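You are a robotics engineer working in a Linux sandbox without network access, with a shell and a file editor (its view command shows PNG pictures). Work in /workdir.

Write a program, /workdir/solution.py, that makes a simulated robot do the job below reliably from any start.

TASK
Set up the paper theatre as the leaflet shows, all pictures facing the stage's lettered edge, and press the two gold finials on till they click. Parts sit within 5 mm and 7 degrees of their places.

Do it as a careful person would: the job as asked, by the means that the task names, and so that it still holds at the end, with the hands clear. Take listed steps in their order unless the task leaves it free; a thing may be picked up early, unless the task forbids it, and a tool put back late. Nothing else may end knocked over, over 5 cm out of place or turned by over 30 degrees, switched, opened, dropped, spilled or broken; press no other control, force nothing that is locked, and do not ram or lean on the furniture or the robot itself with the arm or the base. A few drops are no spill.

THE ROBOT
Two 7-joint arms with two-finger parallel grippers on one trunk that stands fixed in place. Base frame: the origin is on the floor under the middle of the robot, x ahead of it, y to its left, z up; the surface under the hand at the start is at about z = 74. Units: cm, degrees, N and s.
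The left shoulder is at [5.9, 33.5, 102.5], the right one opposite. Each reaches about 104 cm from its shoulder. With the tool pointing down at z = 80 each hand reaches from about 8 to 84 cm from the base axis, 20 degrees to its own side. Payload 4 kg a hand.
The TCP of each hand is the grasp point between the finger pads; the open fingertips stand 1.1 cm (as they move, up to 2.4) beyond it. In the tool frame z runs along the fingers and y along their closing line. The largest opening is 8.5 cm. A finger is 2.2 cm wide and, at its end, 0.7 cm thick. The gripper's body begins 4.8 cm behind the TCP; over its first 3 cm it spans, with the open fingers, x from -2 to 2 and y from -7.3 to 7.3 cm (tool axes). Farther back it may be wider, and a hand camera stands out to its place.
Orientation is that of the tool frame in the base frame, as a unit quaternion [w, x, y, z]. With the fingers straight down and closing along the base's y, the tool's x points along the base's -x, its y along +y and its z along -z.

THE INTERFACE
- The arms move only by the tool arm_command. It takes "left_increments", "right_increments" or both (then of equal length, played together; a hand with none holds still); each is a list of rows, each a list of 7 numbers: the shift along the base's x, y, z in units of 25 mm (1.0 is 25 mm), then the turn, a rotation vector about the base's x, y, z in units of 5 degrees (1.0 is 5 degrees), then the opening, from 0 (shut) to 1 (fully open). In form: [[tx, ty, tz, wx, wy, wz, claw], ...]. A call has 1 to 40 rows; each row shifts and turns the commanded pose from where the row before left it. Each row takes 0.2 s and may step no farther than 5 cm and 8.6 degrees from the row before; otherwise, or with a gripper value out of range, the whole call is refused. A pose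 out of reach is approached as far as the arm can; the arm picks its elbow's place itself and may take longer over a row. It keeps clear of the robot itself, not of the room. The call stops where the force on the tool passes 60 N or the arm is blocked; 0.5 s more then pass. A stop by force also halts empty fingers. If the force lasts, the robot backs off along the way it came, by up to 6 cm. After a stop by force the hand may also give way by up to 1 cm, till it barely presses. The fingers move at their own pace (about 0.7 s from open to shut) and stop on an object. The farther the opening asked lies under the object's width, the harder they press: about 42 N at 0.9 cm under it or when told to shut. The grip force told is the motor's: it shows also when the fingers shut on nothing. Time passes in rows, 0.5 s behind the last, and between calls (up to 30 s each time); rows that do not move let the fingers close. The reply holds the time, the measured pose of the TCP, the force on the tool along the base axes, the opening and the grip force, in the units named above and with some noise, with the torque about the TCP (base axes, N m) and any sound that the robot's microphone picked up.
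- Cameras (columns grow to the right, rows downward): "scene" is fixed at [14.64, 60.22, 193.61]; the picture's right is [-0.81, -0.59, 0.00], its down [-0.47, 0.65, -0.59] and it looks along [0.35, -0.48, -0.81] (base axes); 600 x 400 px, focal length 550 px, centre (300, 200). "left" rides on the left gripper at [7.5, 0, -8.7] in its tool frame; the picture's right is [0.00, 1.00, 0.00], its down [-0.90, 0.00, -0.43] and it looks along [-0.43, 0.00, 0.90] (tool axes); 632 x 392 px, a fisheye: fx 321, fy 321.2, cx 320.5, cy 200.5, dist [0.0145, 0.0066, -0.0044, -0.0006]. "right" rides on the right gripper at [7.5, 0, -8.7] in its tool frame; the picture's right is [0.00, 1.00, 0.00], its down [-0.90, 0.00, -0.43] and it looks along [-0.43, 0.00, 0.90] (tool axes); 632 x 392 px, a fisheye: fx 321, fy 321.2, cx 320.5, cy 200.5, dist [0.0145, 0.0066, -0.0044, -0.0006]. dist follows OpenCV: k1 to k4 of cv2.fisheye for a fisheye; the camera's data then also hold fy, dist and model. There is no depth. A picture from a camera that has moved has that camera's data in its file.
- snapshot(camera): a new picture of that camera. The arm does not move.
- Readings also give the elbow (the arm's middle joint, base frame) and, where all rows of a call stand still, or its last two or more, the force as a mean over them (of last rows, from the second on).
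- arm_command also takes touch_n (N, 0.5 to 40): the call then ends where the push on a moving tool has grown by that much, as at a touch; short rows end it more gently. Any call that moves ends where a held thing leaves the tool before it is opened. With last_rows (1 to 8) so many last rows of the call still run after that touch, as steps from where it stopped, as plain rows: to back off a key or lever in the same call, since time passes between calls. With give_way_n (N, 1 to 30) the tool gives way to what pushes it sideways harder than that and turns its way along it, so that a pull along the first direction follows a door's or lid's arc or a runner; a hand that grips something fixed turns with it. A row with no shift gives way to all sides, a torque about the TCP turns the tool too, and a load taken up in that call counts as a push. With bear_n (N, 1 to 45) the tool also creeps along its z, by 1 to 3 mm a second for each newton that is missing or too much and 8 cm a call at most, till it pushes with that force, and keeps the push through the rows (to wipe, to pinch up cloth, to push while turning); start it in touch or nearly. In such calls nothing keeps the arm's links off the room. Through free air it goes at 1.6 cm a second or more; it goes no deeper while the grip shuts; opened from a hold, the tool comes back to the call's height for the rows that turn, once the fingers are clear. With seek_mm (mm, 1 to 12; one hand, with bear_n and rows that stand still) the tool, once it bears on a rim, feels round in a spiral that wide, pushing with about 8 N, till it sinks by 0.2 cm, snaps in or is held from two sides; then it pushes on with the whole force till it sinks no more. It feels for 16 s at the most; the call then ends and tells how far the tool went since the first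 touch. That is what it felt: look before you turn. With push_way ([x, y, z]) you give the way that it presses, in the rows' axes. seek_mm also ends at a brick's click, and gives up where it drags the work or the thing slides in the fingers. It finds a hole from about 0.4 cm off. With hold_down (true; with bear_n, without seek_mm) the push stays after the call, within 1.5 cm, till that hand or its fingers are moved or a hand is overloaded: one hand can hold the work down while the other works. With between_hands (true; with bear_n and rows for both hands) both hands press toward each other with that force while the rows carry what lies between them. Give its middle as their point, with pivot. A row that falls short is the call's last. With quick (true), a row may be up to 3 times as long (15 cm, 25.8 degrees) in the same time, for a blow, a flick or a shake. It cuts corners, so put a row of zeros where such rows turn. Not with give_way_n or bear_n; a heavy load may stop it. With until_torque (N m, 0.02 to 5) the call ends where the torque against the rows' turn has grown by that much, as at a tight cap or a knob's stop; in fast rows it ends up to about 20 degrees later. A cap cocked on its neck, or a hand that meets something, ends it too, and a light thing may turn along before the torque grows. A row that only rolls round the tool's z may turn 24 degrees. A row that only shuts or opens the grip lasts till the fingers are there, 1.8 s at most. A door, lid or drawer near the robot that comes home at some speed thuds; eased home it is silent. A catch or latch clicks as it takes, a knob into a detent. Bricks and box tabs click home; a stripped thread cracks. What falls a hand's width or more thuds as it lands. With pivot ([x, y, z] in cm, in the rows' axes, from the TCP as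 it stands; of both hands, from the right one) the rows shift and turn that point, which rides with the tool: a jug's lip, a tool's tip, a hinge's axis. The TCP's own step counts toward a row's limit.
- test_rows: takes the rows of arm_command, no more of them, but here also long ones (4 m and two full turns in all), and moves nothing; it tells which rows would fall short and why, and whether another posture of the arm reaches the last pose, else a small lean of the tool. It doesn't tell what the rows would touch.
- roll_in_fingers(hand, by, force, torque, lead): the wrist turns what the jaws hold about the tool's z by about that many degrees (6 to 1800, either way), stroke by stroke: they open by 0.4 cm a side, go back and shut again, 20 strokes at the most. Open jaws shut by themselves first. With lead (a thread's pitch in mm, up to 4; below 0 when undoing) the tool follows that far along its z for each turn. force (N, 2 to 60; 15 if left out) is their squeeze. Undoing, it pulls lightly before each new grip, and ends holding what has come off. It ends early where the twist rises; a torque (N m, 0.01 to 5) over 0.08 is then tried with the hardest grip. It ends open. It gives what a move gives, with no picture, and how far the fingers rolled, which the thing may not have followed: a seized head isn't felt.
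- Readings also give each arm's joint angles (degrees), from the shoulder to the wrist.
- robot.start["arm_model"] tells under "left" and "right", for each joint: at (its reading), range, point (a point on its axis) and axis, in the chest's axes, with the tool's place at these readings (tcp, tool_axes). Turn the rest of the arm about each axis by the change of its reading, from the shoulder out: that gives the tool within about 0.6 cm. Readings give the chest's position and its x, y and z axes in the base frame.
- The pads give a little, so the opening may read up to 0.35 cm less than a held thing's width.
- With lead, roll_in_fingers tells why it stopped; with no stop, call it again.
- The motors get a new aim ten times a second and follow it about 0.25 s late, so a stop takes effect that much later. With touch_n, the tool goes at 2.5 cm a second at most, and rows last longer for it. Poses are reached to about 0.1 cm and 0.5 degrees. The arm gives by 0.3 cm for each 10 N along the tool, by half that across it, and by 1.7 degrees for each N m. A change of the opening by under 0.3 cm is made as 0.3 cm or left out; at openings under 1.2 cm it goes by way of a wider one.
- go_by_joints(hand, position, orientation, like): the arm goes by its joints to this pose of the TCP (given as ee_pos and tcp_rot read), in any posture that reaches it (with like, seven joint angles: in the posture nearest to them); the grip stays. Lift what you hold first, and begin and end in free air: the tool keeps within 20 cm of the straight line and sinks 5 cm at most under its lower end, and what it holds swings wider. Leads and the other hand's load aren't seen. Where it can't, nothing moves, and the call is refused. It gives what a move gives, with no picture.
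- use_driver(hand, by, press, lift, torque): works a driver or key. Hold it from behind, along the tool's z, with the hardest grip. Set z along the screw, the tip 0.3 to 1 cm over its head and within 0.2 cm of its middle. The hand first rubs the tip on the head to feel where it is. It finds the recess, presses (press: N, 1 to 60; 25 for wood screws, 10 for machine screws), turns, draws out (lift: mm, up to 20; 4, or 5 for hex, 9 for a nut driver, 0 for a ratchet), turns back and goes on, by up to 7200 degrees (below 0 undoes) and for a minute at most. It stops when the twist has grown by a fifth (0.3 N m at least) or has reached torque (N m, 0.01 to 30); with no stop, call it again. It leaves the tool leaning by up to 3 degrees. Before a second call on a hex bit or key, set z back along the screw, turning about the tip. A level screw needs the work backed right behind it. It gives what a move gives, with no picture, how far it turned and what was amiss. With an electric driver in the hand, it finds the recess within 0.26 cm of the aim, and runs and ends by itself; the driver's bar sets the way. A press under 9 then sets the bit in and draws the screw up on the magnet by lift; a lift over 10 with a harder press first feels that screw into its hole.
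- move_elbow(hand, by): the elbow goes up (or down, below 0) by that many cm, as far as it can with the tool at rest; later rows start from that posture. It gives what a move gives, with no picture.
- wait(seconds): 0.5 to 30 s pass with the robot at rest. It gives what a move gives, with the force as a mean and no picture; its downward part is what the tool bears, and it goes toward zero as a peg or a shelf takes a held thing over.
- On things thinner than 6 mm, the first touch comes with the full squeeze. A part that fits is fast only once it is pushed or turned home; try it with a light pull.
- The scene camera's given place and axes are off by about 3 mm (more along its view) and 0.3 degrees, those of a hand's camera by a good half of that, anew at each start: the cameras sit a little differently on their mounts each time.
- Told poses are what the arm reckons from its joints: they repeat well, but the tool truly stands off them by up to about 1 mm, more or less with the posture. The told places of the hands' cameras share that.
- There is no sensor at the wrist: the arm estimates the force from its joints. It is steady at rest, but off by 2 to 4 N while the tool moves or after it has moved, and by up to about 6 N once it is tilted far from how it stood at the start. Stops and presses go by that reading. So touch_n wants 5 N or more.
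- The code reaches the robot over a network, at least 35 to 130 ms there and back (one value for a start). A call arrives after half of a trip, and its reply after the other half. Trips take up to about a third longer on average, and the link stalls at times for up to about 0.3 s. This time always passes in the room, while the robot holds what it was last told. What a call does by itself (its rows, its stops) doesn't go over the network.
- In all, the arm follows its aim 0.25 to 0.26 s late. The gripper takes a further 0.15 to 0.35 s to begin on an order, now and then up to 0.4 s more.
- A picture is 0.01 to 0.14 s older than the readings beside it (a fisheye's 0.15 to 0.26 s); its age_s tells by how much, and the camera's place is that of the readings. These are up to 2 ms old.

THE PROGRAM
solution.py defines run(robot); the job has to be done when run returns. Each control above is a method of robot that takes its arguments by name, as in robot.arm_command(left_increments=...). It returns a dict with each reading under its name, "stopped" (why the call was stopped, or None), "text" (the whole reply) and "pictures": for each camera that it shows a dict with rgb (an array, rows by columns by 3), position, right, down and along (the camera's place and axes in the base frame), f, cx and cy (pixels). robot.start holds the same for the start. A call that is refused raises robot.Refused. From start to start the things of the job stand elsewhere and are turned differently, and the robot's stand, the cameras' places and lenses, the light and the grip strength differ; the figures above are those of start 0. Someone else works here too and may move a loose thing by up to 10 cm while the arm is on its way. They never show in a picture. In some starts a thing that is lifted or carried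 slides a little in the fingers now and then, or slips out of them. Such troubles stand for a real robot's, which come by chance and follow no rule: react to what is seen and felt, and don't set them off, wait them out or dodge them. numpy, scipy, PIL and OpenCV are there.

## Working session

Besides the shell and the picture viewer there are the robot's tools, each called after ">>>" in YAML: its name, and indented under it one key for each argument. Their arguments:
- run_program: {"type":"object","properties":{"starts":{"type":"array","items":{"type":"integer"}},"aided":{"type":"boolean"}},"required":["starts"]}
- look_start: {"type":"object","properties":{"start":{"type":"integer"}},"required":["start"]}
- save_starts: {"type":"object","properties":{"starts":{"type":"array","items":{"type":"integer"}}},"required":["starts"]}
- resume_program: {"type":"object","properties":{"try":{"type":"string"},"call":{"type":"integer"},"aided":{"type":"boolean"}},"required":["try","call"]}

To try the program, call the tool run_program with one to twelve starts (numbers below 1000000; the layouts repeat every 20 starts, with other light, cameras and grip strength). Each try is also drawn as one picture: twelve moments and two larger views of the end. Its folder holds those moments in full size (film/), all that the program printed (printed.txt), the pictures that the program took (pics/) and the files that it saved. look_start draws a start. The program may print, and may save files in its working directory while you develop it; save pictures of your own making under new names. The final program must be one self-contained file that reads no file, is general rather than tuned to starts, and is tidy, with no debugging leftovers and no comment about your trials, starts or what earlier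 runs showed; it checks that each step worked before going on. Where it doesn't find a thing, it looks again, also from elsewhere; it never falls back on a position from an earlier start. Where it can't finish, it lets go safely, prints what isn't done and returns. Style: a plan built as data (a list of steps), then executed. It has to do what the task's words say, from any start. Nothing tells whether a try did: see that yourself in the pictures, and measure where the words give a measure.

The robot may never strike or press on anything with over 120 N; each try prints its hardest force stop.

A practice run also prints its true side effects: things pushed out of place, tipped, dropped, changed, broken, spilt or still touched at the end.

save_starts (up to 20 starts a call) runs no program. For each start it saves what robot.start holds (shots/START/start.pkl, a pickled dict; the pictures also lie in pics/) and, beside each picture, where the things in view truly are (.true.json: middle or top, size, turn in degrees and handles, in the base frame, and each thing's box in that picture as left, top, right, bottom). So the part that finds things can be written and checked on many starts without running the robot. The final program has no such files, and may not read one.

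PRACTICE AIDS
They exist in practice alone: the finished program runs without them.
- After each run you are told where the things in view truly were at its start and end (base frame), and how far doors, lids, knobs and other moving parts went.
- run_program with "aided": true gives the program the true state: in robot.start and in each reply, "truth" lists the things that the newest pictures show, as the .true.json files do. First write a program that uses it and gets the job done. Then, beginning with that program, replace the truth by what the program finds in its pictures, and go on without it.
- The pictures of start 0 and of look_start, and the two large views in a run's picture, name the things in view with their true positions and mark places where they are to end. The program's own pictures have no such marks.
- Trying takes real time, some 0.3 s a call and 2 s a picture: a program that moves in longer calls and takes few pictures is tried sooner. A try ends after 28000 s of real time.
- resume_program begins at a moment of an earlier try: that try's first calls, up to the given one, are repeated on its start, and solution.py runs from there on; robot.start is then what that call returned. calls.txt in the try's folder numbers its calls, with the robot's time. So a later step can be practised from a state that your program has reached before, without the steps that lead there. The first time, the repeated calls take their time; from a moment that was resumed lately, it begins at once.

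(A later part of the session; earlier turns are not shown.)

>>> run_program:
  starts: [180,181,182,183,184,185,186,187,188,189,190,191]
  aided: true

```text
start 180: the program ran to its end; ended at 1878 s after 674 calls; force stops 0; side effects: none; picture: runs/034_start180/film.png
truly, at the start (base frame, cm): theatre stage middle [62.5, -2.2, 75.5], turned 176.0 degrees; sky backdrop cut-out middle [72.8, 27.1, 82.6], turned -86.0 degrees; apple tree cut-out middle [73.7, -29.7, 80.7], turned -109.0 degrees; cottage cut-out middle [65.3, 20.0, 79.5], turned -86.0 degrees; fir tree cut-out middle [64.5, 31.0, 80.8], turned -86.0 degrees; pink flower cut-out middle [65.8, -27.0, 78.9], turned -109.0 degrees; sunflower cut-out middle [57.6, 28.9, 78.9], turned -86.0 degrees; tulip cut-out middle [58.4, 18.5, 78.8], turned -86.0 degrees; toadstool cut-out middle [51.2, 21.4, 77.2], turned -86.0 degrees; snail cut-out middle [57.8, -24.2, 77.1], turned -109.0 degrees; theatre post middle [72.2, -38.8, 83.9], turned -109.0 degrees; theatre post middle [65.6, -36.5, 83.9], turned -109.0 degrees; theatre arch middle [59.8, -42.7, 79.1], turned 161.0 degrees; gold finial middle [78.1, -31.6, 76.6], turned -38.0 degrees; gold finial middle [66.3, -52.6, 75.2], turned -74.0 degrees; slotted scenery board middle [61.8, 26.3, 74.8], turned -86.0 degrees
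truly, at the end (base frame, cm): theatre stage middle [62.5, -2.3, 75.5], turned 177.0 degrees; sky backdrop cut-out middle [62.0, -10.4, 84.0], turned 177.0 degrees; apple tree cut-out middle [69.4, -7.3, 82.1], turned 177.0 degrees; cottage cut-out middle [62.2, -6.6, 80.9], turned 177.0 degrees; fir tree cut-out middle [55.0, -6.2, 82.2], turned 177.0 degrees; pink flower cut-out middle [69.3, -2.6, 80.3], turned 177.0 degrees; sunflower cut-out middle [55.6, -2.0, 80.3], turned 177.0 degrees; tulip cut-out middle [62.4, -2.2, 80.2], turned 177.0 degrees; toadstool cut-out middle [58.5, 2.6, 78.6], turned 177.0 degrees; snail cut-out middle [66.9, 2.1, 78.5], turned 177.0 degrees; theatre post middle [72.3, -38.9, 83.9], turned -118.0 degrees; theatre post middle [50.5, 6.3, 84.3], turned -83.0 degrees; theatre arch middle [59.8, -42.7, 79.1], turned 161.0 degrees; gold finial middle [78.1, -31.7, 76.6], turned -38.0 degrees; gold finial middle [66.3, -52.6, 75.2], turned -74.0 degrees; arch parts board middle [62.5, -34.8, 75.4], turned -109.0 degrees
[  0     0] DROPS {'backdrop': 1.9802558895129063, 'pink flower': 1.502422834128121, 'second post': 2.9640011334744143, 'arch': 1.6072551903317684, 'second finial': 2.5224583410675594}
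Trouble: the backdrop slipped out of the fingers.
Trouble: the scenery board isn't where it was seen.
Trouble: the pink flower slipped out of the fingers.
Trouble: the second post slipped out of the fingers.
Trouble: the second post is nowhere to be seen.
Trouble: no hand finds a grip on the fallen second post.
Trouble: the second post is nowhere to be seen.
[672  1870] GIVEN UP ['right', 'second post']
Not done: set the second post; see how the posts lean; set the arch; press the first finial on; press the second finial on; check the theatre.
[674  1878] END cpu 725

start 181: the program ran to its end; ended at 976 s after 447 calls; force stops 0; side effects: none; picture: runs/034_start181/film.png
truly, at the start (base frame, cm): theatre stage middle [61.8, 0.5, 75.5], turned 12.0 degrees; sky backdrop cut-out middle [73.6, 32.2, 82.6], turned -97.0 degrees; apple tree cut-out middle [70.7, -27.6, 80.7], turned -87.0 degrees; cottage cut-out middle [64.9, 26.7, 79.5], turned -97.0 degrees; fir tree cut-out middle [66.2, 37.6, 80.8], turned -97.0 degrees; pink flower cut-out middle [62.3, -28.0, 78.9], turned -87.0 degrees; sunflower cut-out middle [59.1, 37.0, 78.9], turned -97.0 degrees; tulip cut-out middle [57.8, 26.6, 78.8], turned -97.0 degrees; toadstool cut-out middle [51.3, 30.9, 77.2], turned -97.0 degrees; snail cut-out middle [53.9, -28.5, 77.1], turned -87.0 degrees; theatre post middle [72.8, -36.4, 83.9], turned -87.0 degrees; theatre post middle [65.9, -36.8, 83.9], turned -87.0 degrees; theatre arch middle [62.8, -44.8, 79.1], turned -177.0 degrees; gold finial middle [50.8, -26.4, 76.6], turned -16.0 degrees; gold finial middle [71.8, -18.7, 75.0], turned 7.0 degrees; slotted scenery board middle [62.7, 33.5, 74.8], turned -97.0 degrees
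truly, at the end (base frame, cm): theatre stage middle [61.8, 0.5, 75.5], turned 12.0 degrees; sky backdrop cut-out middle [47.6, 35.9, 77.5], turned -117.0 degrees; apple tree cut-out middle [53.8, 3.5, 82.1], turned 12.0 degrees; cottage cut-out middle [61.0, 4.7, 80.9], turned 12.0 degrees; fir tree cut-out middle [68.0, 6.2, 82.2], turned 12.0 degrees; pink flower cut-out middle [55.2, -1.0, 80.3], turned 12.0 degrees; sunflower cut-out middle [59.1, 37.0, 78.9], turned -97.0 degrees; tulip cut-out middle [57.9, 26.6, 78.8], turned -97.0 degrees; snail cut-out middle [58.6, -4.9, 78.5], turned 11.0 degrees; theatre post middle [51.2, -9.8, 84.3], turned -30.0 degrees; theatre post middle [75.6, -4.7, 84.3], turned -149.0 degrees; theatre arch middle [63.4, -7.3, 93.9], turned 12.0 degrees; gold finial middle [51.2, -9.8, 93.9], turned 160.0 degrees; gold finial middle [75.6, -4.7, 93.9], turned 91.0 degrees; arch parts board middle [62.3, -36.5, 75.4], turned -87.0 degrees; slotted scenery board middle [62.7, 33.5, 74.8], turned -97.0 degrees
[  0     0] DROPS {'backdrop': 2.9420327734278713, 'tulip': 1.5701679563251427, 'second post': 2.9433392050895097, 'arch': 1.5774192723387834}
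Trouble: the backdrop slipped out of the fingers.
Trouble: the left hand has no free way.
Trouble: the left hand has no free way.
Trouble: the left hand has no free way.
[182   420] GIVEN UP ['left', 'backdrop']
Trouble: the arch slipped out of the fingers.
The theatre is set up.
[447   976] END cpu 268

start 182: the program ran to its end; ended at 1668 s after 623 calls; force stops 0; side effects: none; picture: runs/034_start182/film.png
truly, at the start (base frame, cm): theatre stage middle [62.3, -3.3, 75.5], turned 13.0 degrees; sky backdrop cut-out middle [74.0, 28.2, 82.6], turned -83.0 degrees; apple tree cut-out middle [70.1, -27.0, 80.7], turned -91.0 degrees; cottage cut-out middle [66.8, 20.8, 79.5], turned -83.0 degrees; fir tree cut-out middle [65.5, 31.7, 80.8], turned -83.0 degrees; pink flower cut-out middle [61.8, -26.9, 78.9], turned -91.0 degrees; sunflower cut-out middle [58.7, 29.4, 78.9], turned -83.0 degrees; tulip cut-out middle [60.0, 19.0, 78.8], turned -83.0 degrees; toadstool cut-out middle [52.6, 21.6, 77.2], turned -83.0 degrees; snail cut-out middle [53.3, -26.8, 77.1], turned -91.0 degrees; theatre post middle [71.6, -36.1, 83.9], turned -91.0 degrees; theatre post middle [64.6, -36.0, 83.9], turned -91.0 degrees; theatre arch middle [61.0, -43.7, 79.1], turned 179.0 degrees; gold finial middle [49.8, -37.2, 76.6], turned 46.0 degrees; gold finial middle [65.1, -24.6, 76.6], turned -16.0 degrees; arch parts board middle [61.1, -35.4, 75.4], turned -91.0 degrees
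truly, at the end (base frame, cm): theatre stage middle [62.3, -3.3, 75.5], turned 13.0 degrees; sky backdrop cut-out middle [60.5, 4.6, 84.0], turned 13.0 degrees; apple tree cut-out middle [54.3, -0.5, 82.1], turned 13.0 degrees; cottage cut-out middle [61.3, 0.9, 80.9], turned 14.0 degrees; fir tree cut-out middle [68.3, 2.6, 82.2], turned 13.0 degrees; pink flower cut-out middle [55.7, -5.0, 80.3], turned 13.0 degrees; sunflower cut-out middle [68.9, -1.8, 80.3], turned 13.0 degrees; tulip cut-out middle [62.3, -3.4, 80.2], turned 13.0 degrees; toadstool cut-out middle [67.5, -6.9, 78.6], turned 14.0 degrees; snail cut-out middle [59.3, -8.8, 78.5], turned 13.0 degrees; theatre post middle [71.6, -36.1, 83.9], turned -91.0 degrees; theatre post middle [82.0, -3.2, 74.7], turned 176.0 degrees; theatre arch middle [61.0, -43.7, 79.1], turned 179.0 degrees; gold finial middle [49.8, -37.2, 76.6], turned 46.0 degrees; gold finial middle [65.1, -24.6, 76.6], turned -16.0 degrees; arch parts board middle [61.2, -35.4, 75.4], turned -91.0 degrees
[  0     0] DROPS {'first post': 2.0134878837311208, 'arch': 3.4227051571099425}
Trouble: the first post slipped out of the fingers.
Trouble: no hand finds a grip on the fallen first post.
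Trouble: the first post is nowhere to be seen.
Trouble: the first post is nowhere to be seen.
[621  1659] GIVEN UP ['right', 'first post']
Not done: set the first post; set the second post; see how the posts lean; set the arch; press the first finial on; press the second finial on; check the theatre.
[623  1668] END cpu 548

start 183: the program ran to its end; ended at 1380 s after 621 calls; force stops 0; side effects: none; picture: runs/034_start183/film.png
truly, at the start (base frame, cm): theatre stage middle [56.0, -0.8, 75.5], turned -153.0 degrees; sky backdrop cut-out middle [75.1, 31.9, 82.6], turned -88.0 degrees; apple tree cut-out middle [74.1, -24.0, 80.7], turned -90.0 degrees; cottage cut-out middle [67.4, 25.1, 79.5], turned -88.0 degrees; fir tree cut-out middle [67.0, 36.1, 80.8], turned -88.0 degrees; pink flower cut-out middle [65.8, -24.0, 78.9], turned -90.0 degrees; sunflower cut-out middle [60.0, 34.4, 78.9], turned -88.0 degrees; tulip cut-out middle [60.4, 23.9, 78.8], turned -88.0 degrees; toadstool cut-out middle [53.3, 27.2, 77.2], turned -88.0 degrees; snail cut-out middle [57.3, -24.0, 77.1], turned -90.0 degrees; theatre post middle [75.8, -33.0, 83.9], turned -90.0 degrees; theatre post middle [68.8, -33.0, 83.9], turned -90.0 degrees; theatre arch middle [65.3, -40.8, 79.1], turned -180.0 degrees; gold finial middle [50.9, -22.1, 76.6], turned 152.0 degrees; gold finial middle [57.0, -34.9, 76.6], turned 64.0 degrees; slotted scenery board middle [64.1, 31.6, 74.8], turned -88.0 degrees
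truly, at the end (base frame, cm): theatre stage middle [56.0, -0.8, 75.5], turned -153.0 degrees; sky backdrop cut-out middle [59.7, -8.1, 84.0], turned -153.0 degrees; apple tree cut-out middle [64.6, -1.6, 82.1], turned -153.0 degrees; cottage cut-out middle [58.0, -4.7, 80.9], turned -153.0 degrees; fir tree cut-out middle [51.5, -8.0, 82.2], turned -153.0 degrees; pink flower cut-out middle [62.0, 2.3, 80.3], turned -153.0 degrees; sunflower cut-out middle [49.9, -3.9, 80.3], turned -153.0 degrees; tulip cut-out middle [55.9, -0.8, 80.2], turned -152.0 degrees; toadstool cut-out middle [50.1, 1.4, 78.6], turned -153.0 degrees; snail cut-out middle [57.6, 5.2, 78.5], turned -153.0 degrees; theatre post middle [63.5, 11.9, 84.3], turned 71.0 degrees; theatre post middle [41.3, 0.4, 84.3], turned -52.0 degrees; theatre arch middle [52.4, 6.1, 93.9], turned -153.0 degrees; gold finial middle [63.5, 11.9, 93.9], turned 129.0 degrees; gold finial middle [41.3, 0.4, 93.9], turned -12.0 degrees; slotted scenery board middle [64.0, 31.6, 74.8], turned -88.0 degrees
[  0     0] DROPS {'backdrop': 2.2994142182134896, 'cottage': 3.0301352360777285, 'second post': 2.7560618840976456, 'arch': 3.8082662987506177}
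Trouble: the backdrop slipped out of the fingers.
Trouble: the second post slipped out of the fingers.
Trouble: the arch slipped out of the fingers.
The theatre is set up.
[621  1380] END cpu 270

start 184: the program ran to its end; ended at 4125 s after 1251 calls; force stops 0; side effects: none; picture: runs/034_start184/film.png
truly, at the start (base frame, cm): theatre stage middle [62.8, 3.2, 75.5], turned 162.0 degrees; sky backdrop cut-out middle [75.4, 35.9, 82.6], turned -90.0 degrees; apple tree cut-out middle [66.4, -21.7, 80.7], turned -100.0 degrees; cottage cut-out middle [67.4, 29.4, 79.5], turned -90.0 degrees; fir tree cut-out middle [67.4, 40.4, 80.8], turned -90.0 degrees; pink flower cut-out middle [58.2, -20.2, 78.9], turned -100.0 degrees; sunflower cut-out middle [60.4, 38.9, 78.9], turned -90.0 degrees; tulip cut-out middle [60.4, 28.4, 78.8], turned -90.0 degrees; toadstool cut-out middle [53.4, 32.0, 77.2], turned -90.0 degrees; snail cut-out middle [49.8, -18.7, 77.1], turned -100.0 degrees; theatre post middle [66.4, -30.8, 83.9], turned -100.0 degrees; theatre post middle [59.6, -29.6, 83.9], turned -100.0 degrees; theatre arch middle [54.7, -36.6, 79.1], turned 170.0 degrees; gold finial middle [52.1, -39.6, 76.6], turned 147.0 degrees; gold finial middle [62.0, -22.3, 76.6], turned 7.0 degrees; arch parts board middle [56.2, -28.5, 75.4], turned -100.0 degrees
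truly, at the end (base frame, cm): theatre stage middle [62.8, 3.2, 75.5], turned 162.0 degrees; sky backdrop cut-out middle [62.2, 35.9, 81.4], turned -91.0 degrees; apple tree cut-out middle [68.3, -3.2, 82.1], turned 161.0 degrees; cottage cut-out middle [61.4, -0.9, 80.9], turned 162.0 degrees; fir tree cut-out middle [54.6, 1.5, 82.2], turned 162.0 degrees; pink flower cut-out middle [69.3, 1.1, 80.3], turned 162.0 degrees; sunflower cut-out middle [60.2, 38.9, 78.9], turned -90.0 degrees; tulip cut-out middle [60.2, 28.4, 78.8], turned -90.0 degrees; toadstool cut-out middle [53.4, 32.0, 77.2], turned -90.0 degrees; snail cut-out middle [68.2, 6.2, 78.5], turned 161.0 degrees; theatre post middle [77.1, 6.7, 84.3], turned -138.0 degrees; theatre post middle [53.4, 14.5, 84.3], turned -18.0 degrees; theatre arch middle [47.5, -32.4, 77.0], turned 172.0 degrees; gold finial middle [49.9, -48.1, 75.0], turned 145.0 degrees; gold finial middle [62.0, -22.3, 76.6], turned 7.0 degrees; arch parts board middle [56.3, -28.5, 75.4], turned -100.0 degrees
[  0     0] DROPS {'backdrop': 2.426416451607279, 'pink flower': 3.8191638370809633, 'arch': 3.359229139159142, 'first finial': 0.7007818186647554}
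Trouble: the backdrop slipped out of the fingers.
Trouble: the backdrop is nowhere to be seen.
Trouble: the backdrop is nowhere to be seen.
Trouble: the backdrop is nowhere to be seen.
[500  1596] GIVEN UP ['left', 'backdrop']
Trouble: the pink flower slipped out of the fingers.
Trouble: the pink flower is nowhere to be seen.
Trouble: the arch slipped out of the fingers.
Trouble: the arch is nowhere to be seen.
Trouble: the arch is nowhere to be seen.
Trouble: the arch is nowhere to be seen.
[1249  4117] GIVEN UP ['right', 'arch']
Not done: set the arch; press the first finial on; press the second finial on; check the theatre.
[1251  4125] END cpu 8048

start 185: the program ran to its end; ended at 1020 s after 526 calls; force stops 0; side effects: none; picture: runs/034_start185/film.png
truly, at the start (base frame, cm): theatre stage middle [55.3, -0.9, 75.5], turned 18.0 degrees; sky backdrop cut-out middle [74.5, 30.7, 82.6], turned -90.0 degrees; apple tree cut-out middle [74.6, -25.8, 80.7], turned -93.0 degrees; cottage cut-out middle [66.5, 24.2, 79.5], turned -90.0 degrees; fir tree cut-out middle [66.5, 35.2, 80.8], turned -90.0 degrees; pink flower cut-out middle [66.3, -25.3, 78.9], turned -93.0 degrees; sunflower cut-out middle [59.5, 33.6, 78.9], turned -90.0 degrees; tulip cut-out middle [59.6, 23.1, 78.8], turned -90.0 degrees; toadstool cut-out middle [52.5, 26.6, 77.2], turned -90.0 degrees; snail cut-out middle [57.8, -24.9, 77.1], turned -93.0 degrees; theatre post middle [75.8, -34.9, 83.9], turned -93.0 degrees; theatre post middle [68.8, -34.5, 83.9], turned -93.0 degrees; theatre arch middle [64.9, -42.1, 79.1], turned 177.0 degrees; gold finial middle [71.5, -28.1, 76.6], turned -44.0 degrees; gold finial middle [61.4, -34.9, 76.6], turned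 -135.0 degrees; slotted scenery board middle [63.5, 30.7, 74.8], turned -90.0 degrees
truly, at the end (base frame, cm): theatre stage middle [55.3, -0.9, 75.5], turned 18.0 degrees; sky backdrop cut-out middle [52.9, 6.9, 84.0], turned 18.0 degrees; apple tree cut-out middle [47.1, 1.3, 82.1], turned 18.0 degrees; cottage cut-out middle [54.0, 3.3, 80.9], turned 18.0 degrees; fir tree cut-out middle [60.9, 5.4, 82.2], turned 17.0 degrees; pink flower cut-out middle [48.8, -3.0, 80.3], turned 17.0 degrees; sunflower cut-out middle [61.7, 1.3, 80.3], turned 18.0 degrees; tulip cut-out middle [55.4, -1.1, 80.2], turned 18.0 degrees; toadstool cut-out middle [60.7, -4.0, 78.6], turned 18.0 degrees; snail cut-out middle [52.7, -6.6, 78.5], turned 18.0 degrees; theatre post middle [45.7, -12.2, 84.3], turned -82.0 degrees; theatre post middle [69.6, -4.6, 84.3], turned -110.0 degrees; theatre arch middle [57.6, -8.4, 93.9], turned 17.0 degrees; gold finial middle [45.7, -12.1, 93.9], turned -96.0 degrees; gold finial middle [69.5, -4.6, 93.9], turned 94.0 degrees; slotted scenery board middle [63.5, 30.7, 74.8], turned -89.0 degrees
[  0     0] DROPS {'first post': 3.5300539280946923, 'arch': 3.602995973217042, 'first finial': 3.852321845174462}
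Trouble: the arch slipped out of the fingers.
Trouble: the first finial slipped out of the fingers.
The theatre is set up.
[526  1020] END cpu 58

start 186: the program ran to its end; ended at 3026 s after 1041 calls; force stops 0; side effects: none; picture: runs/034_start186/film.png
truly, at the start (base frame, cm): theatre stage middle [59.3, -0.3, 75.5], turned 95.0 degrees; sky backdrop cut-out middle [78.9, 34.3, 82.6], turned -91.0 degrees; apple tree cut-out middle [72.7, -25.3, 80.7], turned -91.0 degrees; cottage cut-out middle [70.8, 27.9, 79.5], turned -91.0 degrees; fir tree cut-out middle [71.0, 38.9, 80.8], turned -91.0 degrees; pink flower cut-out middle [64.3, -25.2, 78.9], turned -91.0 degrees; sunflower cut-out middle [64.0, 37.5, 78.9], turned -91.0 degrees; tulip cut-out middle [63.8, 27.0, 78.8], turned -91.0 degrees; toadstool cut-out middle [56.9, 30.6, 77.2], turned -91.0 degrees; snail cut-out middle [55.8, -25.2, 77.1], turned -91.0 degrees; theatre post middle [74.3, -34.3, 83.9], turned -91.0 degrees; theatre post middle [67.3, -34.3, 83.9], turned -91.0 degrees; theatre arch middle [63.7, -42.1, 79.1], turned 179.0 degrees; gold finial middle [59.2, -21.1, 76.6], turned -159.0 degrees; gold finial middle [66.1, -46.4, 76.6], turned -143.0 degrees; arch parts board middle [63.8, -33.8, 75.4], turned -91.0 degrees
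truly, at the end (base frame, cm): theatre stage middle [59.3, -0.3, 75.5], turned 95.0 degrees; sky backdrop cut-out middle [72.8, 34.4, 77.2], turned -90.0 degrees; apple tree cut-out middle [66.1, -17.8, 74.1], turned 87.0 degrees; cottage cut-out middle [54.9, -0.7, 80.9], turned 95.0 degrees; fir tree cut-out middle [54.3, 6.5, 82.2], turned 95.0 degrees; pink flower cut-out middle [59.9, -7.1, 80.3], turned 95.0 degrees; sunflower cut-out middle [64.6, 37.4, 78.9], turned -91.0 degrees; tulip cut-out middle [64.5, 27.0, 78.8], turned -91.0 degrees; toadstool cut-out middle [57.8, 30.5, 77.2], turned -91.0 degrees; snail cut-out middle [64.2, -4.0, 78.5], turned 95.0 degrees; theatre post middle [74.2, -34.3, 83.9], turned -90.0 degrees; theatre post middle [67.2, -34.3, 83.9], turned -144.0 degrees; theatre arch middle [63.7, -42.1, 79.1], turned 180.0 degrees; gold finial middle [59.3, -21.3, 76.6], turned -108.0 degrees; gold finial middle [66.1, -46.4, 76.6], turned -143.0 degrees; arch parts board middle [63.7, -33.8, 75.4], turned -90.0 degrees
[  0     0] DROPS {'backdrop': 1.9014469404711034, 'sunflower': 0.7450693940546624, 'first post': 1.617505691352633, 'arch': 0.717935292063213}
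Trouble: the apple tree slipped out of the fingers.
Trouble: no hand finds a grip on the fallen apple tree.
Trouble: no hand finds a grip on the fallen apple tree.
Trouble: no hand finds a grip on the fallen apple tree.
[195   377] GIVEN UP ['right', 'apple tree']
Trouble: the backdrop slipped out of the fingers.
Trouble: the backdrop is nowhere to be seen.
Trouble: the backdrop is nowhere to be seen.
Trouble: the backdrop is nowhere to be seen.
[588  1750] GIVEN UP ['left', 'backdrop']
Trouble: the first post slipped out of the fingers.
Trouble: the first post is nowhere to be seen.
Trouble: the first post is nowhere to be seen.
Trouble: the first post is nowhere to be seen.
[1039  3018] GIVEN UP ['right', 'first post']
Not done: set the first post; set the second post; see how the posts lean; set the arch; press the first finial on; press the second finial on; check the theatre.
[1041  3026] END cpu 4314

start 187: the program ran to its end; ended at 2741 s after 987 calls; force stops 0; side effects: none; picture: runs/034_start187/film.png
truly, at the start (base frame, cm): theatre stage middle [63.3, -1.9, 75.5], turned -97.0 degrees; sky backdrop cut-out middle [71.5, 32.8, 82.6], turned -89.0 degrees; apple tree cut-out middle [74.1, -24.0, 80.7], turned -90.0 degrees; cottage cut-out middle [63.6, 26.2, 79.5], turned -89.0 degrees; fir tree cut-out middle [63.5, 37.2, 80.8], turned -89.0 degrees; pink flower cut-out middle [65.8, -24.0, 78.9], turned -90.0 degrees; sunflower cut-out middle [56.5, 35.7, 78.9], turned -89.0 degrees; tulip cut-out middle [56.6, 25.2, 78.8], turned -89.0 degrees; toadstool cut-out middle [49.6, 28.6, 77.2], turned -89.0 degrees; snail cut-out middle [57.3, -24.0, 77.1], turned -90.0 degrees; theatre post middle [75.8, -33.0, 83.9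], turned -90.0 degrees; theatre post middle [68.8, -33.0, 83.9], turned -90.0 degrees; theatre arch middle [65.3, -40.8, 79.1], turned -180.0 degrees; gold finial middle [74.4, -46.6, 75.2], turned -117.0 degrees; gold finial middle [52.8, -26.4, 76.6], turned 129.0 degrees; slotted scenery board middle [60.5, 32.7, 74.8], turned -89.0 degrees
truly, at the end (base frame, cm): theatre stage middle [63.3, -1.9, 75.5], turned -97.0 degrees; sky backdrop cut-out middle [71.4, -2.9, 84.0], turned -97.0 degrees; apple tree cut-out middle [68.5, 4.7, 82.1], turned -97.0 degrees; cottage cut-out middle [67.7, -2.4, 80.9], turned -97.0 degrees; fir tree cut-out middle [66.8, -9.6, 82.2], turned -97.0 degrees; pink flower cut-out middle [70.4, -24.0, 75.7], turned -90.0 degrees; sunflower cut-out middle [62.4, -8.7, 80.3], turned -97.0 degrees; tulip cut-out middle [63.3, -1.9, 80.2], turned -97.0 degrees; toadstool cut-out middle [58.2, -5.5, 78.6], turned -97.0 degrees; snail cut-out middle [59.2, 2.8, 78.5], turned -97.0 degrees; theatre post middle [57.1, 11.4, 84.3], turned 55.0 degrees; theatre post middle [54.0, -13.4, 84.3], turned -59.0 degrees; theatre arch middle [55.5, -0.9, 93.9], turned -97.0 degrees; gold finial middle [57.1, 11.4, 93.9], turned -92.0 degrees; gold finial middle [54.0, -13.4, 93.9], turned 138.0 degrees; slotted scenery board middle [60.5, 32.7, 74.8], turned -89.0 degrees
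[  0     0] DROPS {'backdrop': 2.248553461724201, 'pink flower': 0.9370132545427896, 'second post': 2.32129148748345, 'arch': 1.567692884669627, 'first finial': 3.9506515283354355}
Trouble: the pink flower slipped out of the fingers.
Trouble: the pink flower is nowhere to be seen.
Trouble: the pink flower is nowhere to be seen.
Trouble: the pink flower is nowhere to be seen.
[567  1857] GIVEN UP ['right', 'pink flower']
Trouble: the second post slipped out of the fingers.
Trouble: the arch slipped out of the fingers.
Trouble: the first finial slipped out of the fingers.
The theatre is set up.
[987  2741] END cpu 2100

start 188: the program ran to its end; ended at 2016 s after 707 calls; force stops 0; side effects: none; picture: runs/034_start188/film.png
truly, at the start (base frame, cm): theatre stage middle [62.4, -1.9, 75.5], turned -12.0 degrees; sky backdrop cut-out middle [76.1, 33.2, 82.6], turned -91.0 degrees; apple tree cut-out middle [71.6, -26.6, 80.7], turned -94.0 degrees; cottage cut-out middle [68.0, 26.8, 79.5], turned -91.0 degrees; fir tree cut-out middle [68.2, 37.8, 80.8], turned -91.0 degrees; pink flower cut-out middle [63.3, -25.9, 78.9], turned -94.0 degrees; sunflower cut-out middle [61.2, 36.5, 78.9], turned -91.0 degrees; tulip cut-out middle [61.0, 26.0, 78.8], turned -91.0 degrees; toadstool cut-out middle [54.0, 29.6, 77.2], turned -91.0 degrees; snail cut-out middle [54.8, -25.3, 77.1], turned -94.0 degrees; theatre post middle [72.5, -35.7, 83.9], turned -94.0 degrees; theatre post middle [65.6, -35.2, 83.9], turned -94.0 degrees; theatre arch middle [61.5, -42.7, 79.1], turned 176.0 degrees; gold finial middle [49.6, -46.5, 76.7], turned -117.0 degrees; gold finial middle [59.5, -18.5, 75.3], turned 98.0 degrees; slotted scenery board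 middle [65.1, 33.4, 74.8], turned -91.0 degrees
truly, at the end (base frame, cm): theatre stage middle [62.4, -1.9, 75.5], turned -12.0 degrees; sky backdrop cut-out middle [68.5, 33.3, 78.1], turned -91.0 degrees; apple tree cut-out middle [56.3, 4.1, 82.1], turned -12.0 degrees; cottage cut-out middle [63.2, 2.4, 80.9], turned -12.0 degrees; fir tree cut-out middle [70.2, 0.7, 82.2], turned -12.0 degrees; pink flower cut-out middle [55.7, -0.6, 80.3], turned -12.0 degrees; sunflower cut-out middle [60.8, 36.5, 78.9], turned -91.0 degrees; tulip cut-out middle [60.8, 26.0, 78.8], turned -91.0 degrees; toadstool cut-out middle [54.0, 29.6, 77.2], turned -91.0 degrees; snail cut-out middle [57.4, -5.6, 78.5], turned -12.0 degrees; theatre post middle [48.5, -7.0, 84.3], turned -11.0 degrees; theatre post middle [73.0, -12.2, 84.3], turned -22.0 degrees; theatre arch middle [60.8, -9.6, 93.9], turned -12.0 degrees; gold finial middle [48.5, -7.0, 93.9], turned -51.0 degrees; gold finial middle [73.0, -12.2, 93.9], turned 43.0 degrees; arch parts board middle [62.2, -34.4, 75.4], turned -95.0 degrees
[  0     0] DROPS {'backdrop': 3.4044486762367665}
Trouble: the backdrop slipped out of the fingers.
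Trouble: the backdrop is nowhere to be seen.
Trouble: the backdrop is nowhere to be seen.
Trouble: the backdrop is nowhere to be seen.
[492  1624] GIVEN UP ['left', 'backdrop']
The theatre is set up.
[707  2016] END cpu 3828

start 189: the program ran to its end; ended at 1056 s after 471 calls; force stops 0; side effects: none; picture: runs/034_start189/film.png
truly, at the start (base frame, cm): theatre stage middle [59.5, -2.1, 75.5], turned 28.0 degrees; sky backdrop cut-out middle [72.4, 33.5, 82.6], turned -84.0 degrees; apple tree cut-out middle [73.0, -26.4, 80.7], turned -88.0 degrees; cottage cut-out middle [65.1, 26.1, 79.5], turned -84.0 degrees; fir tree cut-out middle [63.9, 37.1, 80.8], turned -84.0 degrees; pink flower cut-out middle [64.6, -26.7, 78.9], turned -88.0 degrees; sunflower cut-out middle [57.1, 34.8, 78.9], turned -84.0 degrees; tulip cut-out middle [58.3, 24.4, 78.8], turned -84.0 degrees; toadstool cut-out middle [50.9, 27.1, 77.2], turned -84.0 degrees; snail cut-out middle [56.1, -26.9, 77.1], turned -88.0 degrees; theatre post middle [74.9, -35.4, 83.9], turned -88.0 degrees; theatre post middle [67.9, -35.6, 83.9], turned -88.0 degrees; theatre arch middle [64.6, -43.5, 79.1], turned -178.0 degrees; gold finial middle [70.5, -24.0, 76.6], turned -18.0 degrees; gold finial middle [49.6, -27.5, 76.6], turned -108.0 degrees; arch parts board middle [64.4, -35.2, 75.4], turned -88.0 degrees
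truly, at the end (base frame, cm): theatre stage middle [59.5, -2.1, 75.5], turned 28.0 degrees; sky backdrop cut-out middle [55.9, 4.9, 84.0], turned 28.0 degrees; apple tree cut-out middle [51.0, -1.4, 82.1], turned 28.0 degrees; cottage cut-out middle [57.6, 1.7, 80.9], turned 28.0 degrees; fir tree cut-out middle [63.9, 5.1, 82.2], turned 28.0 degrees; pink flower cut-out middle [53.5, -5.4, 80.3], turned 28.0 degrees; sunflower cut-out middle [65.6, 1.0, 80.3], turned 28.0 degrees; tulip cut-out middle [59.5, -2.2, 80.2], turned 28.0 degrees; toadstool cut-out middle [65.4, -4.3, 78.6], turned 28.0 degrees; snail cut-out middle [58.0, -8.2, 78.5], turned 28.0 degrees; theatre post middle [52.1, -14.9, 84.3], turned -92.0 degrees; theatre post middle [74.2, -3.2, 84.3], turned -98.0 degrees; theatre arch middle [63.2, -9.1, 93.9], turned 28.0 degrees; gold finial middle [74.2, -3.2, 93.9], turned -110.0 degrees; gold finial middle [52.1, -14.9, 93.9], turned 178.0 degrees; slotted scenery board middle [61.5, 32.3, 74.8], turned -84.0 degrees
[  0     0] DROPS {'cottage': 1.7431214085782776, 'first post': 3.218303739612824}
Trouble: the cottage slipped out of the fingers.
The theatre is set up.
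[470  1056] END cpu 49

start 190: the program ran to its end; ended at 1154 s after 469 calls; force stops 0; side effects: th post1 is still touched; picture: runs/034_start190/film.png
truly, at the start (base frame, cm): theatre stage middle [60.2, -2.5, 75.5], turned 1.0 degrees; sky backdrop cut-out middle [73.6, 26.6, 82.6], turned -102.0 degrees; apple tree cut-out middle [69.6, -27.0, 80.7], turned -99.0 degrees; cottage cut-out middle [64.4, 21.9, 79.5], turned -102.0 degrees; fir tree cut-out middle [66.7, 32.7, 80.8], turned -102.0 degrees; pink flower cut-out middle [61.4, -25.7, 78.9], turned -99.0 degrees; sunflower cut-out middle [59.6, 32.7, 78.9], turned -102.0 degrees; tulip cut-out middle [57.4, 22.4, 78.8], turned -102.0 degrees; toadstool cut-out middle [51.3, 27.3, 77.2], turned -102.0 degrees; snail cut-out middle [53.0, -24.4, 77.1], turned -99.0 degrees; theatre post middle [69.8, -36.2, 83.9], turned -99.0 degrees; theatre post middle [62.9, -35.1, 83.9], turned -99.0 degrees; theatre arch middle [58.2, -42.2, 79.1], turned 171.0 degrees; gold finial middle [74.7, -31.5, 76.6], turned 159.0 degrees; gold finial middle [55.4, -31.2, 76.6], turned 156.0 degrees; slotted scenery board middle [62.8, 28.9, 74.8], turned -102.0 degrees
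truly, at the end (base frame, cm): theatre stage middle [60.2, -2.5, 75.5], turned 1.0 degrees; sky backdrop cut-out middle [60.0, 5.7, 84.0], turned 1.0 degrees; apple tree cut-out middle [53.0, 2.0, 82.1], turned 1.0 degrees; cottage cut-out middle [60.1, 1.9, 80.9], turned 1.0 degrees; fir tree cut-out middle [67.3, 2.0, 82.2], turned 1.0 degrees; pink flower cut-out middle [53.4, -2.6, 80.3], turned 1.0 degrees; sunflower cut-out middle [67.0, -2.4, 80.3], turned 1.0 degrees; tulip cut-out middle [60.2, -2.5, 80.2], turned 1.0 degrees; toadstool cut-out middle [64.5, -7.1, 78.6], turned 1.0 degrees; snail cut-out middle [56.1, -7.2, 78.5], turned 0.0 degrees; theatre post middle [69.8, -36.2, 83.9], turned -99.0 degrees; theatre post middle [22.3, -17.8, 74.7], turned 66.0 degrees; theatre arch middle [58.2, -42.2, 79.1], turned 171.0 degrees; gold finial middle [74.7, -31.5, 76.6], turned 159.0 degrees; gold finial middle [55.4, -31.2, 76.6], turned 156.0 degrees; arch parts board middle [59.5, -34.0, 75.4], turned -99.0 degrees
[  0     0] DROPS {'backdrop': 3.8180884996455093, 'cottage': 1.5699531558213622, 'first post': 1.9339313981969422, 'arch': 3.705152488047678}
Trouble: the cottage slipped out of the fingers.
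Trouble: the backdrop slipped out of the fingers.
Trouble: the first post slipped out of the fingers.
Trouble: the right hand has no free way.
Trouble: the right hand has no free way.
Trouble: the right hand has no free way.
[461  1132] GIVEN UP ['right', 'first post']
Not done: set the first post; set the second post; see how the posts lean; set the arch; press the first finial on; press the second finial on; check the theatre.
[468  1154] END cpu 423

start 191: the program ran to its end; ended at 1409 s after 662 calls; force stops 0; side effects: none; picture: runs/034_start191/film.png
truly, at the start (base frame, cm): theatre stage middle [66.6, 2.3, 75.5], turned -91.0 degrees; sky backdrop cut-out middle [75.3, 37.2, 82.6], turned -94.0 degrees; apple tree cut-out middle [73.0, -20.8, 80.7], turned -89.0 degrees; cottage cut-out middle [66.9, 31.3, 79.5], turned -94.0 degrees; fir tree cut-out middle [67.6, 42.3, 80.8], turned -94.0 degrees; pink flower cut-out middle [64.7, -20.9, 78.9], turned -89.0 degrees; sunflower cut-out middle [60.5, 41.3, 78.9], turned -94.0 degrees; tulip cut-out middle [59.8, 30.8, 78.8], turned -94.0 degrees; toadstool cut-out middle [53.1, 34.8, 77.2], turned -94.0 degrees; snail cut-out middle [56.2, -21.1, 77.1], turned -89.0 degrees; theatre post middle [74.8, -29.8, 83.9], turned -89.0 degrees; theatre post middle [67.8, -29.9, 83.9], turned -89.0 degrees; theatre arch middle [64.4, -37.7, 79.1], turned -179.0 degrees; gold finial middle [69.3, -18.6, 76.6], turned 75.0 degrees; gold finial middle [61.6, -21.5, 76.6], turned 42.0 degrees; arch parts board middle [64.3, -29.4, 75.4], turned -89.0 degrees
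truly, at the end (base frame, cm): theatre stage middle [66.6, 2.3, 75.5], turned -91.0 degrees; sky backdrop cut-out middle [74.8, 2.2, 84.0], turned -91.0 degrees; apple tree cut-out middle [71.3, 9.5, 82.1], turned -91.0 degrees; cottage cut-out middle [71.0, 2.2, 80.9], turned -91.0 degrees; fir tree cut-out middle [70.9, -5.0, 82.2], turned -91.0 degrees; pink flower cut-out middle [66.6, 9.1, 80.3], turned -91.0 degrees; sunflower cut-out middle [66.5, -4.5, 80.3], turned -91.0 degrees; tulip cut-out middle [66.5, 2.3, 80.2], turned -91.0 degrees; toadstool cut-out middle [37.8, -6.6, 74.1], turned -150.0 degrees; snail cut-out middle [62.0, 6.6, 78.5], turned -91.0 degrees; theatre post middle [58.9, 14.9, 84.3], turned -34.0 degrees; theatre post middle [58.6, -10.2, 84.3], turned 112.0 degrees; theatre arch middle [58.8, 2.3, 93.9], turned -91.0 degrees; gold finial middle [58.9, 14.9, 93.9], turned -172.0 degrees; gold finial middle [58.6, -10.2, 93.9], turned 105.0 degrees; slotted scenery board middle [64.5, 38.0, 74.8], turned -94.0 degrees
[  0     0] DROPS {'first post': 1.5657738986692342, 'arch': 3.761804642523436}
Trouble: the toadstool slipped out of the fingers.
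Trouble: the fingers missed the toadstool.
Trouble: stopped in row 1 (left hand): the held thing left the tool; the commanded pose is now the measured one.
Trouble: the toadstool slipped out of the fingers.
[344   761] GIVEN UP ['left', 'toadstool']
Trouble: the first post slipped out of the fingers.
Trouble: the arch slipped out of the fingers.
The theatre is set up.
[662  1409] END cpu 121
```

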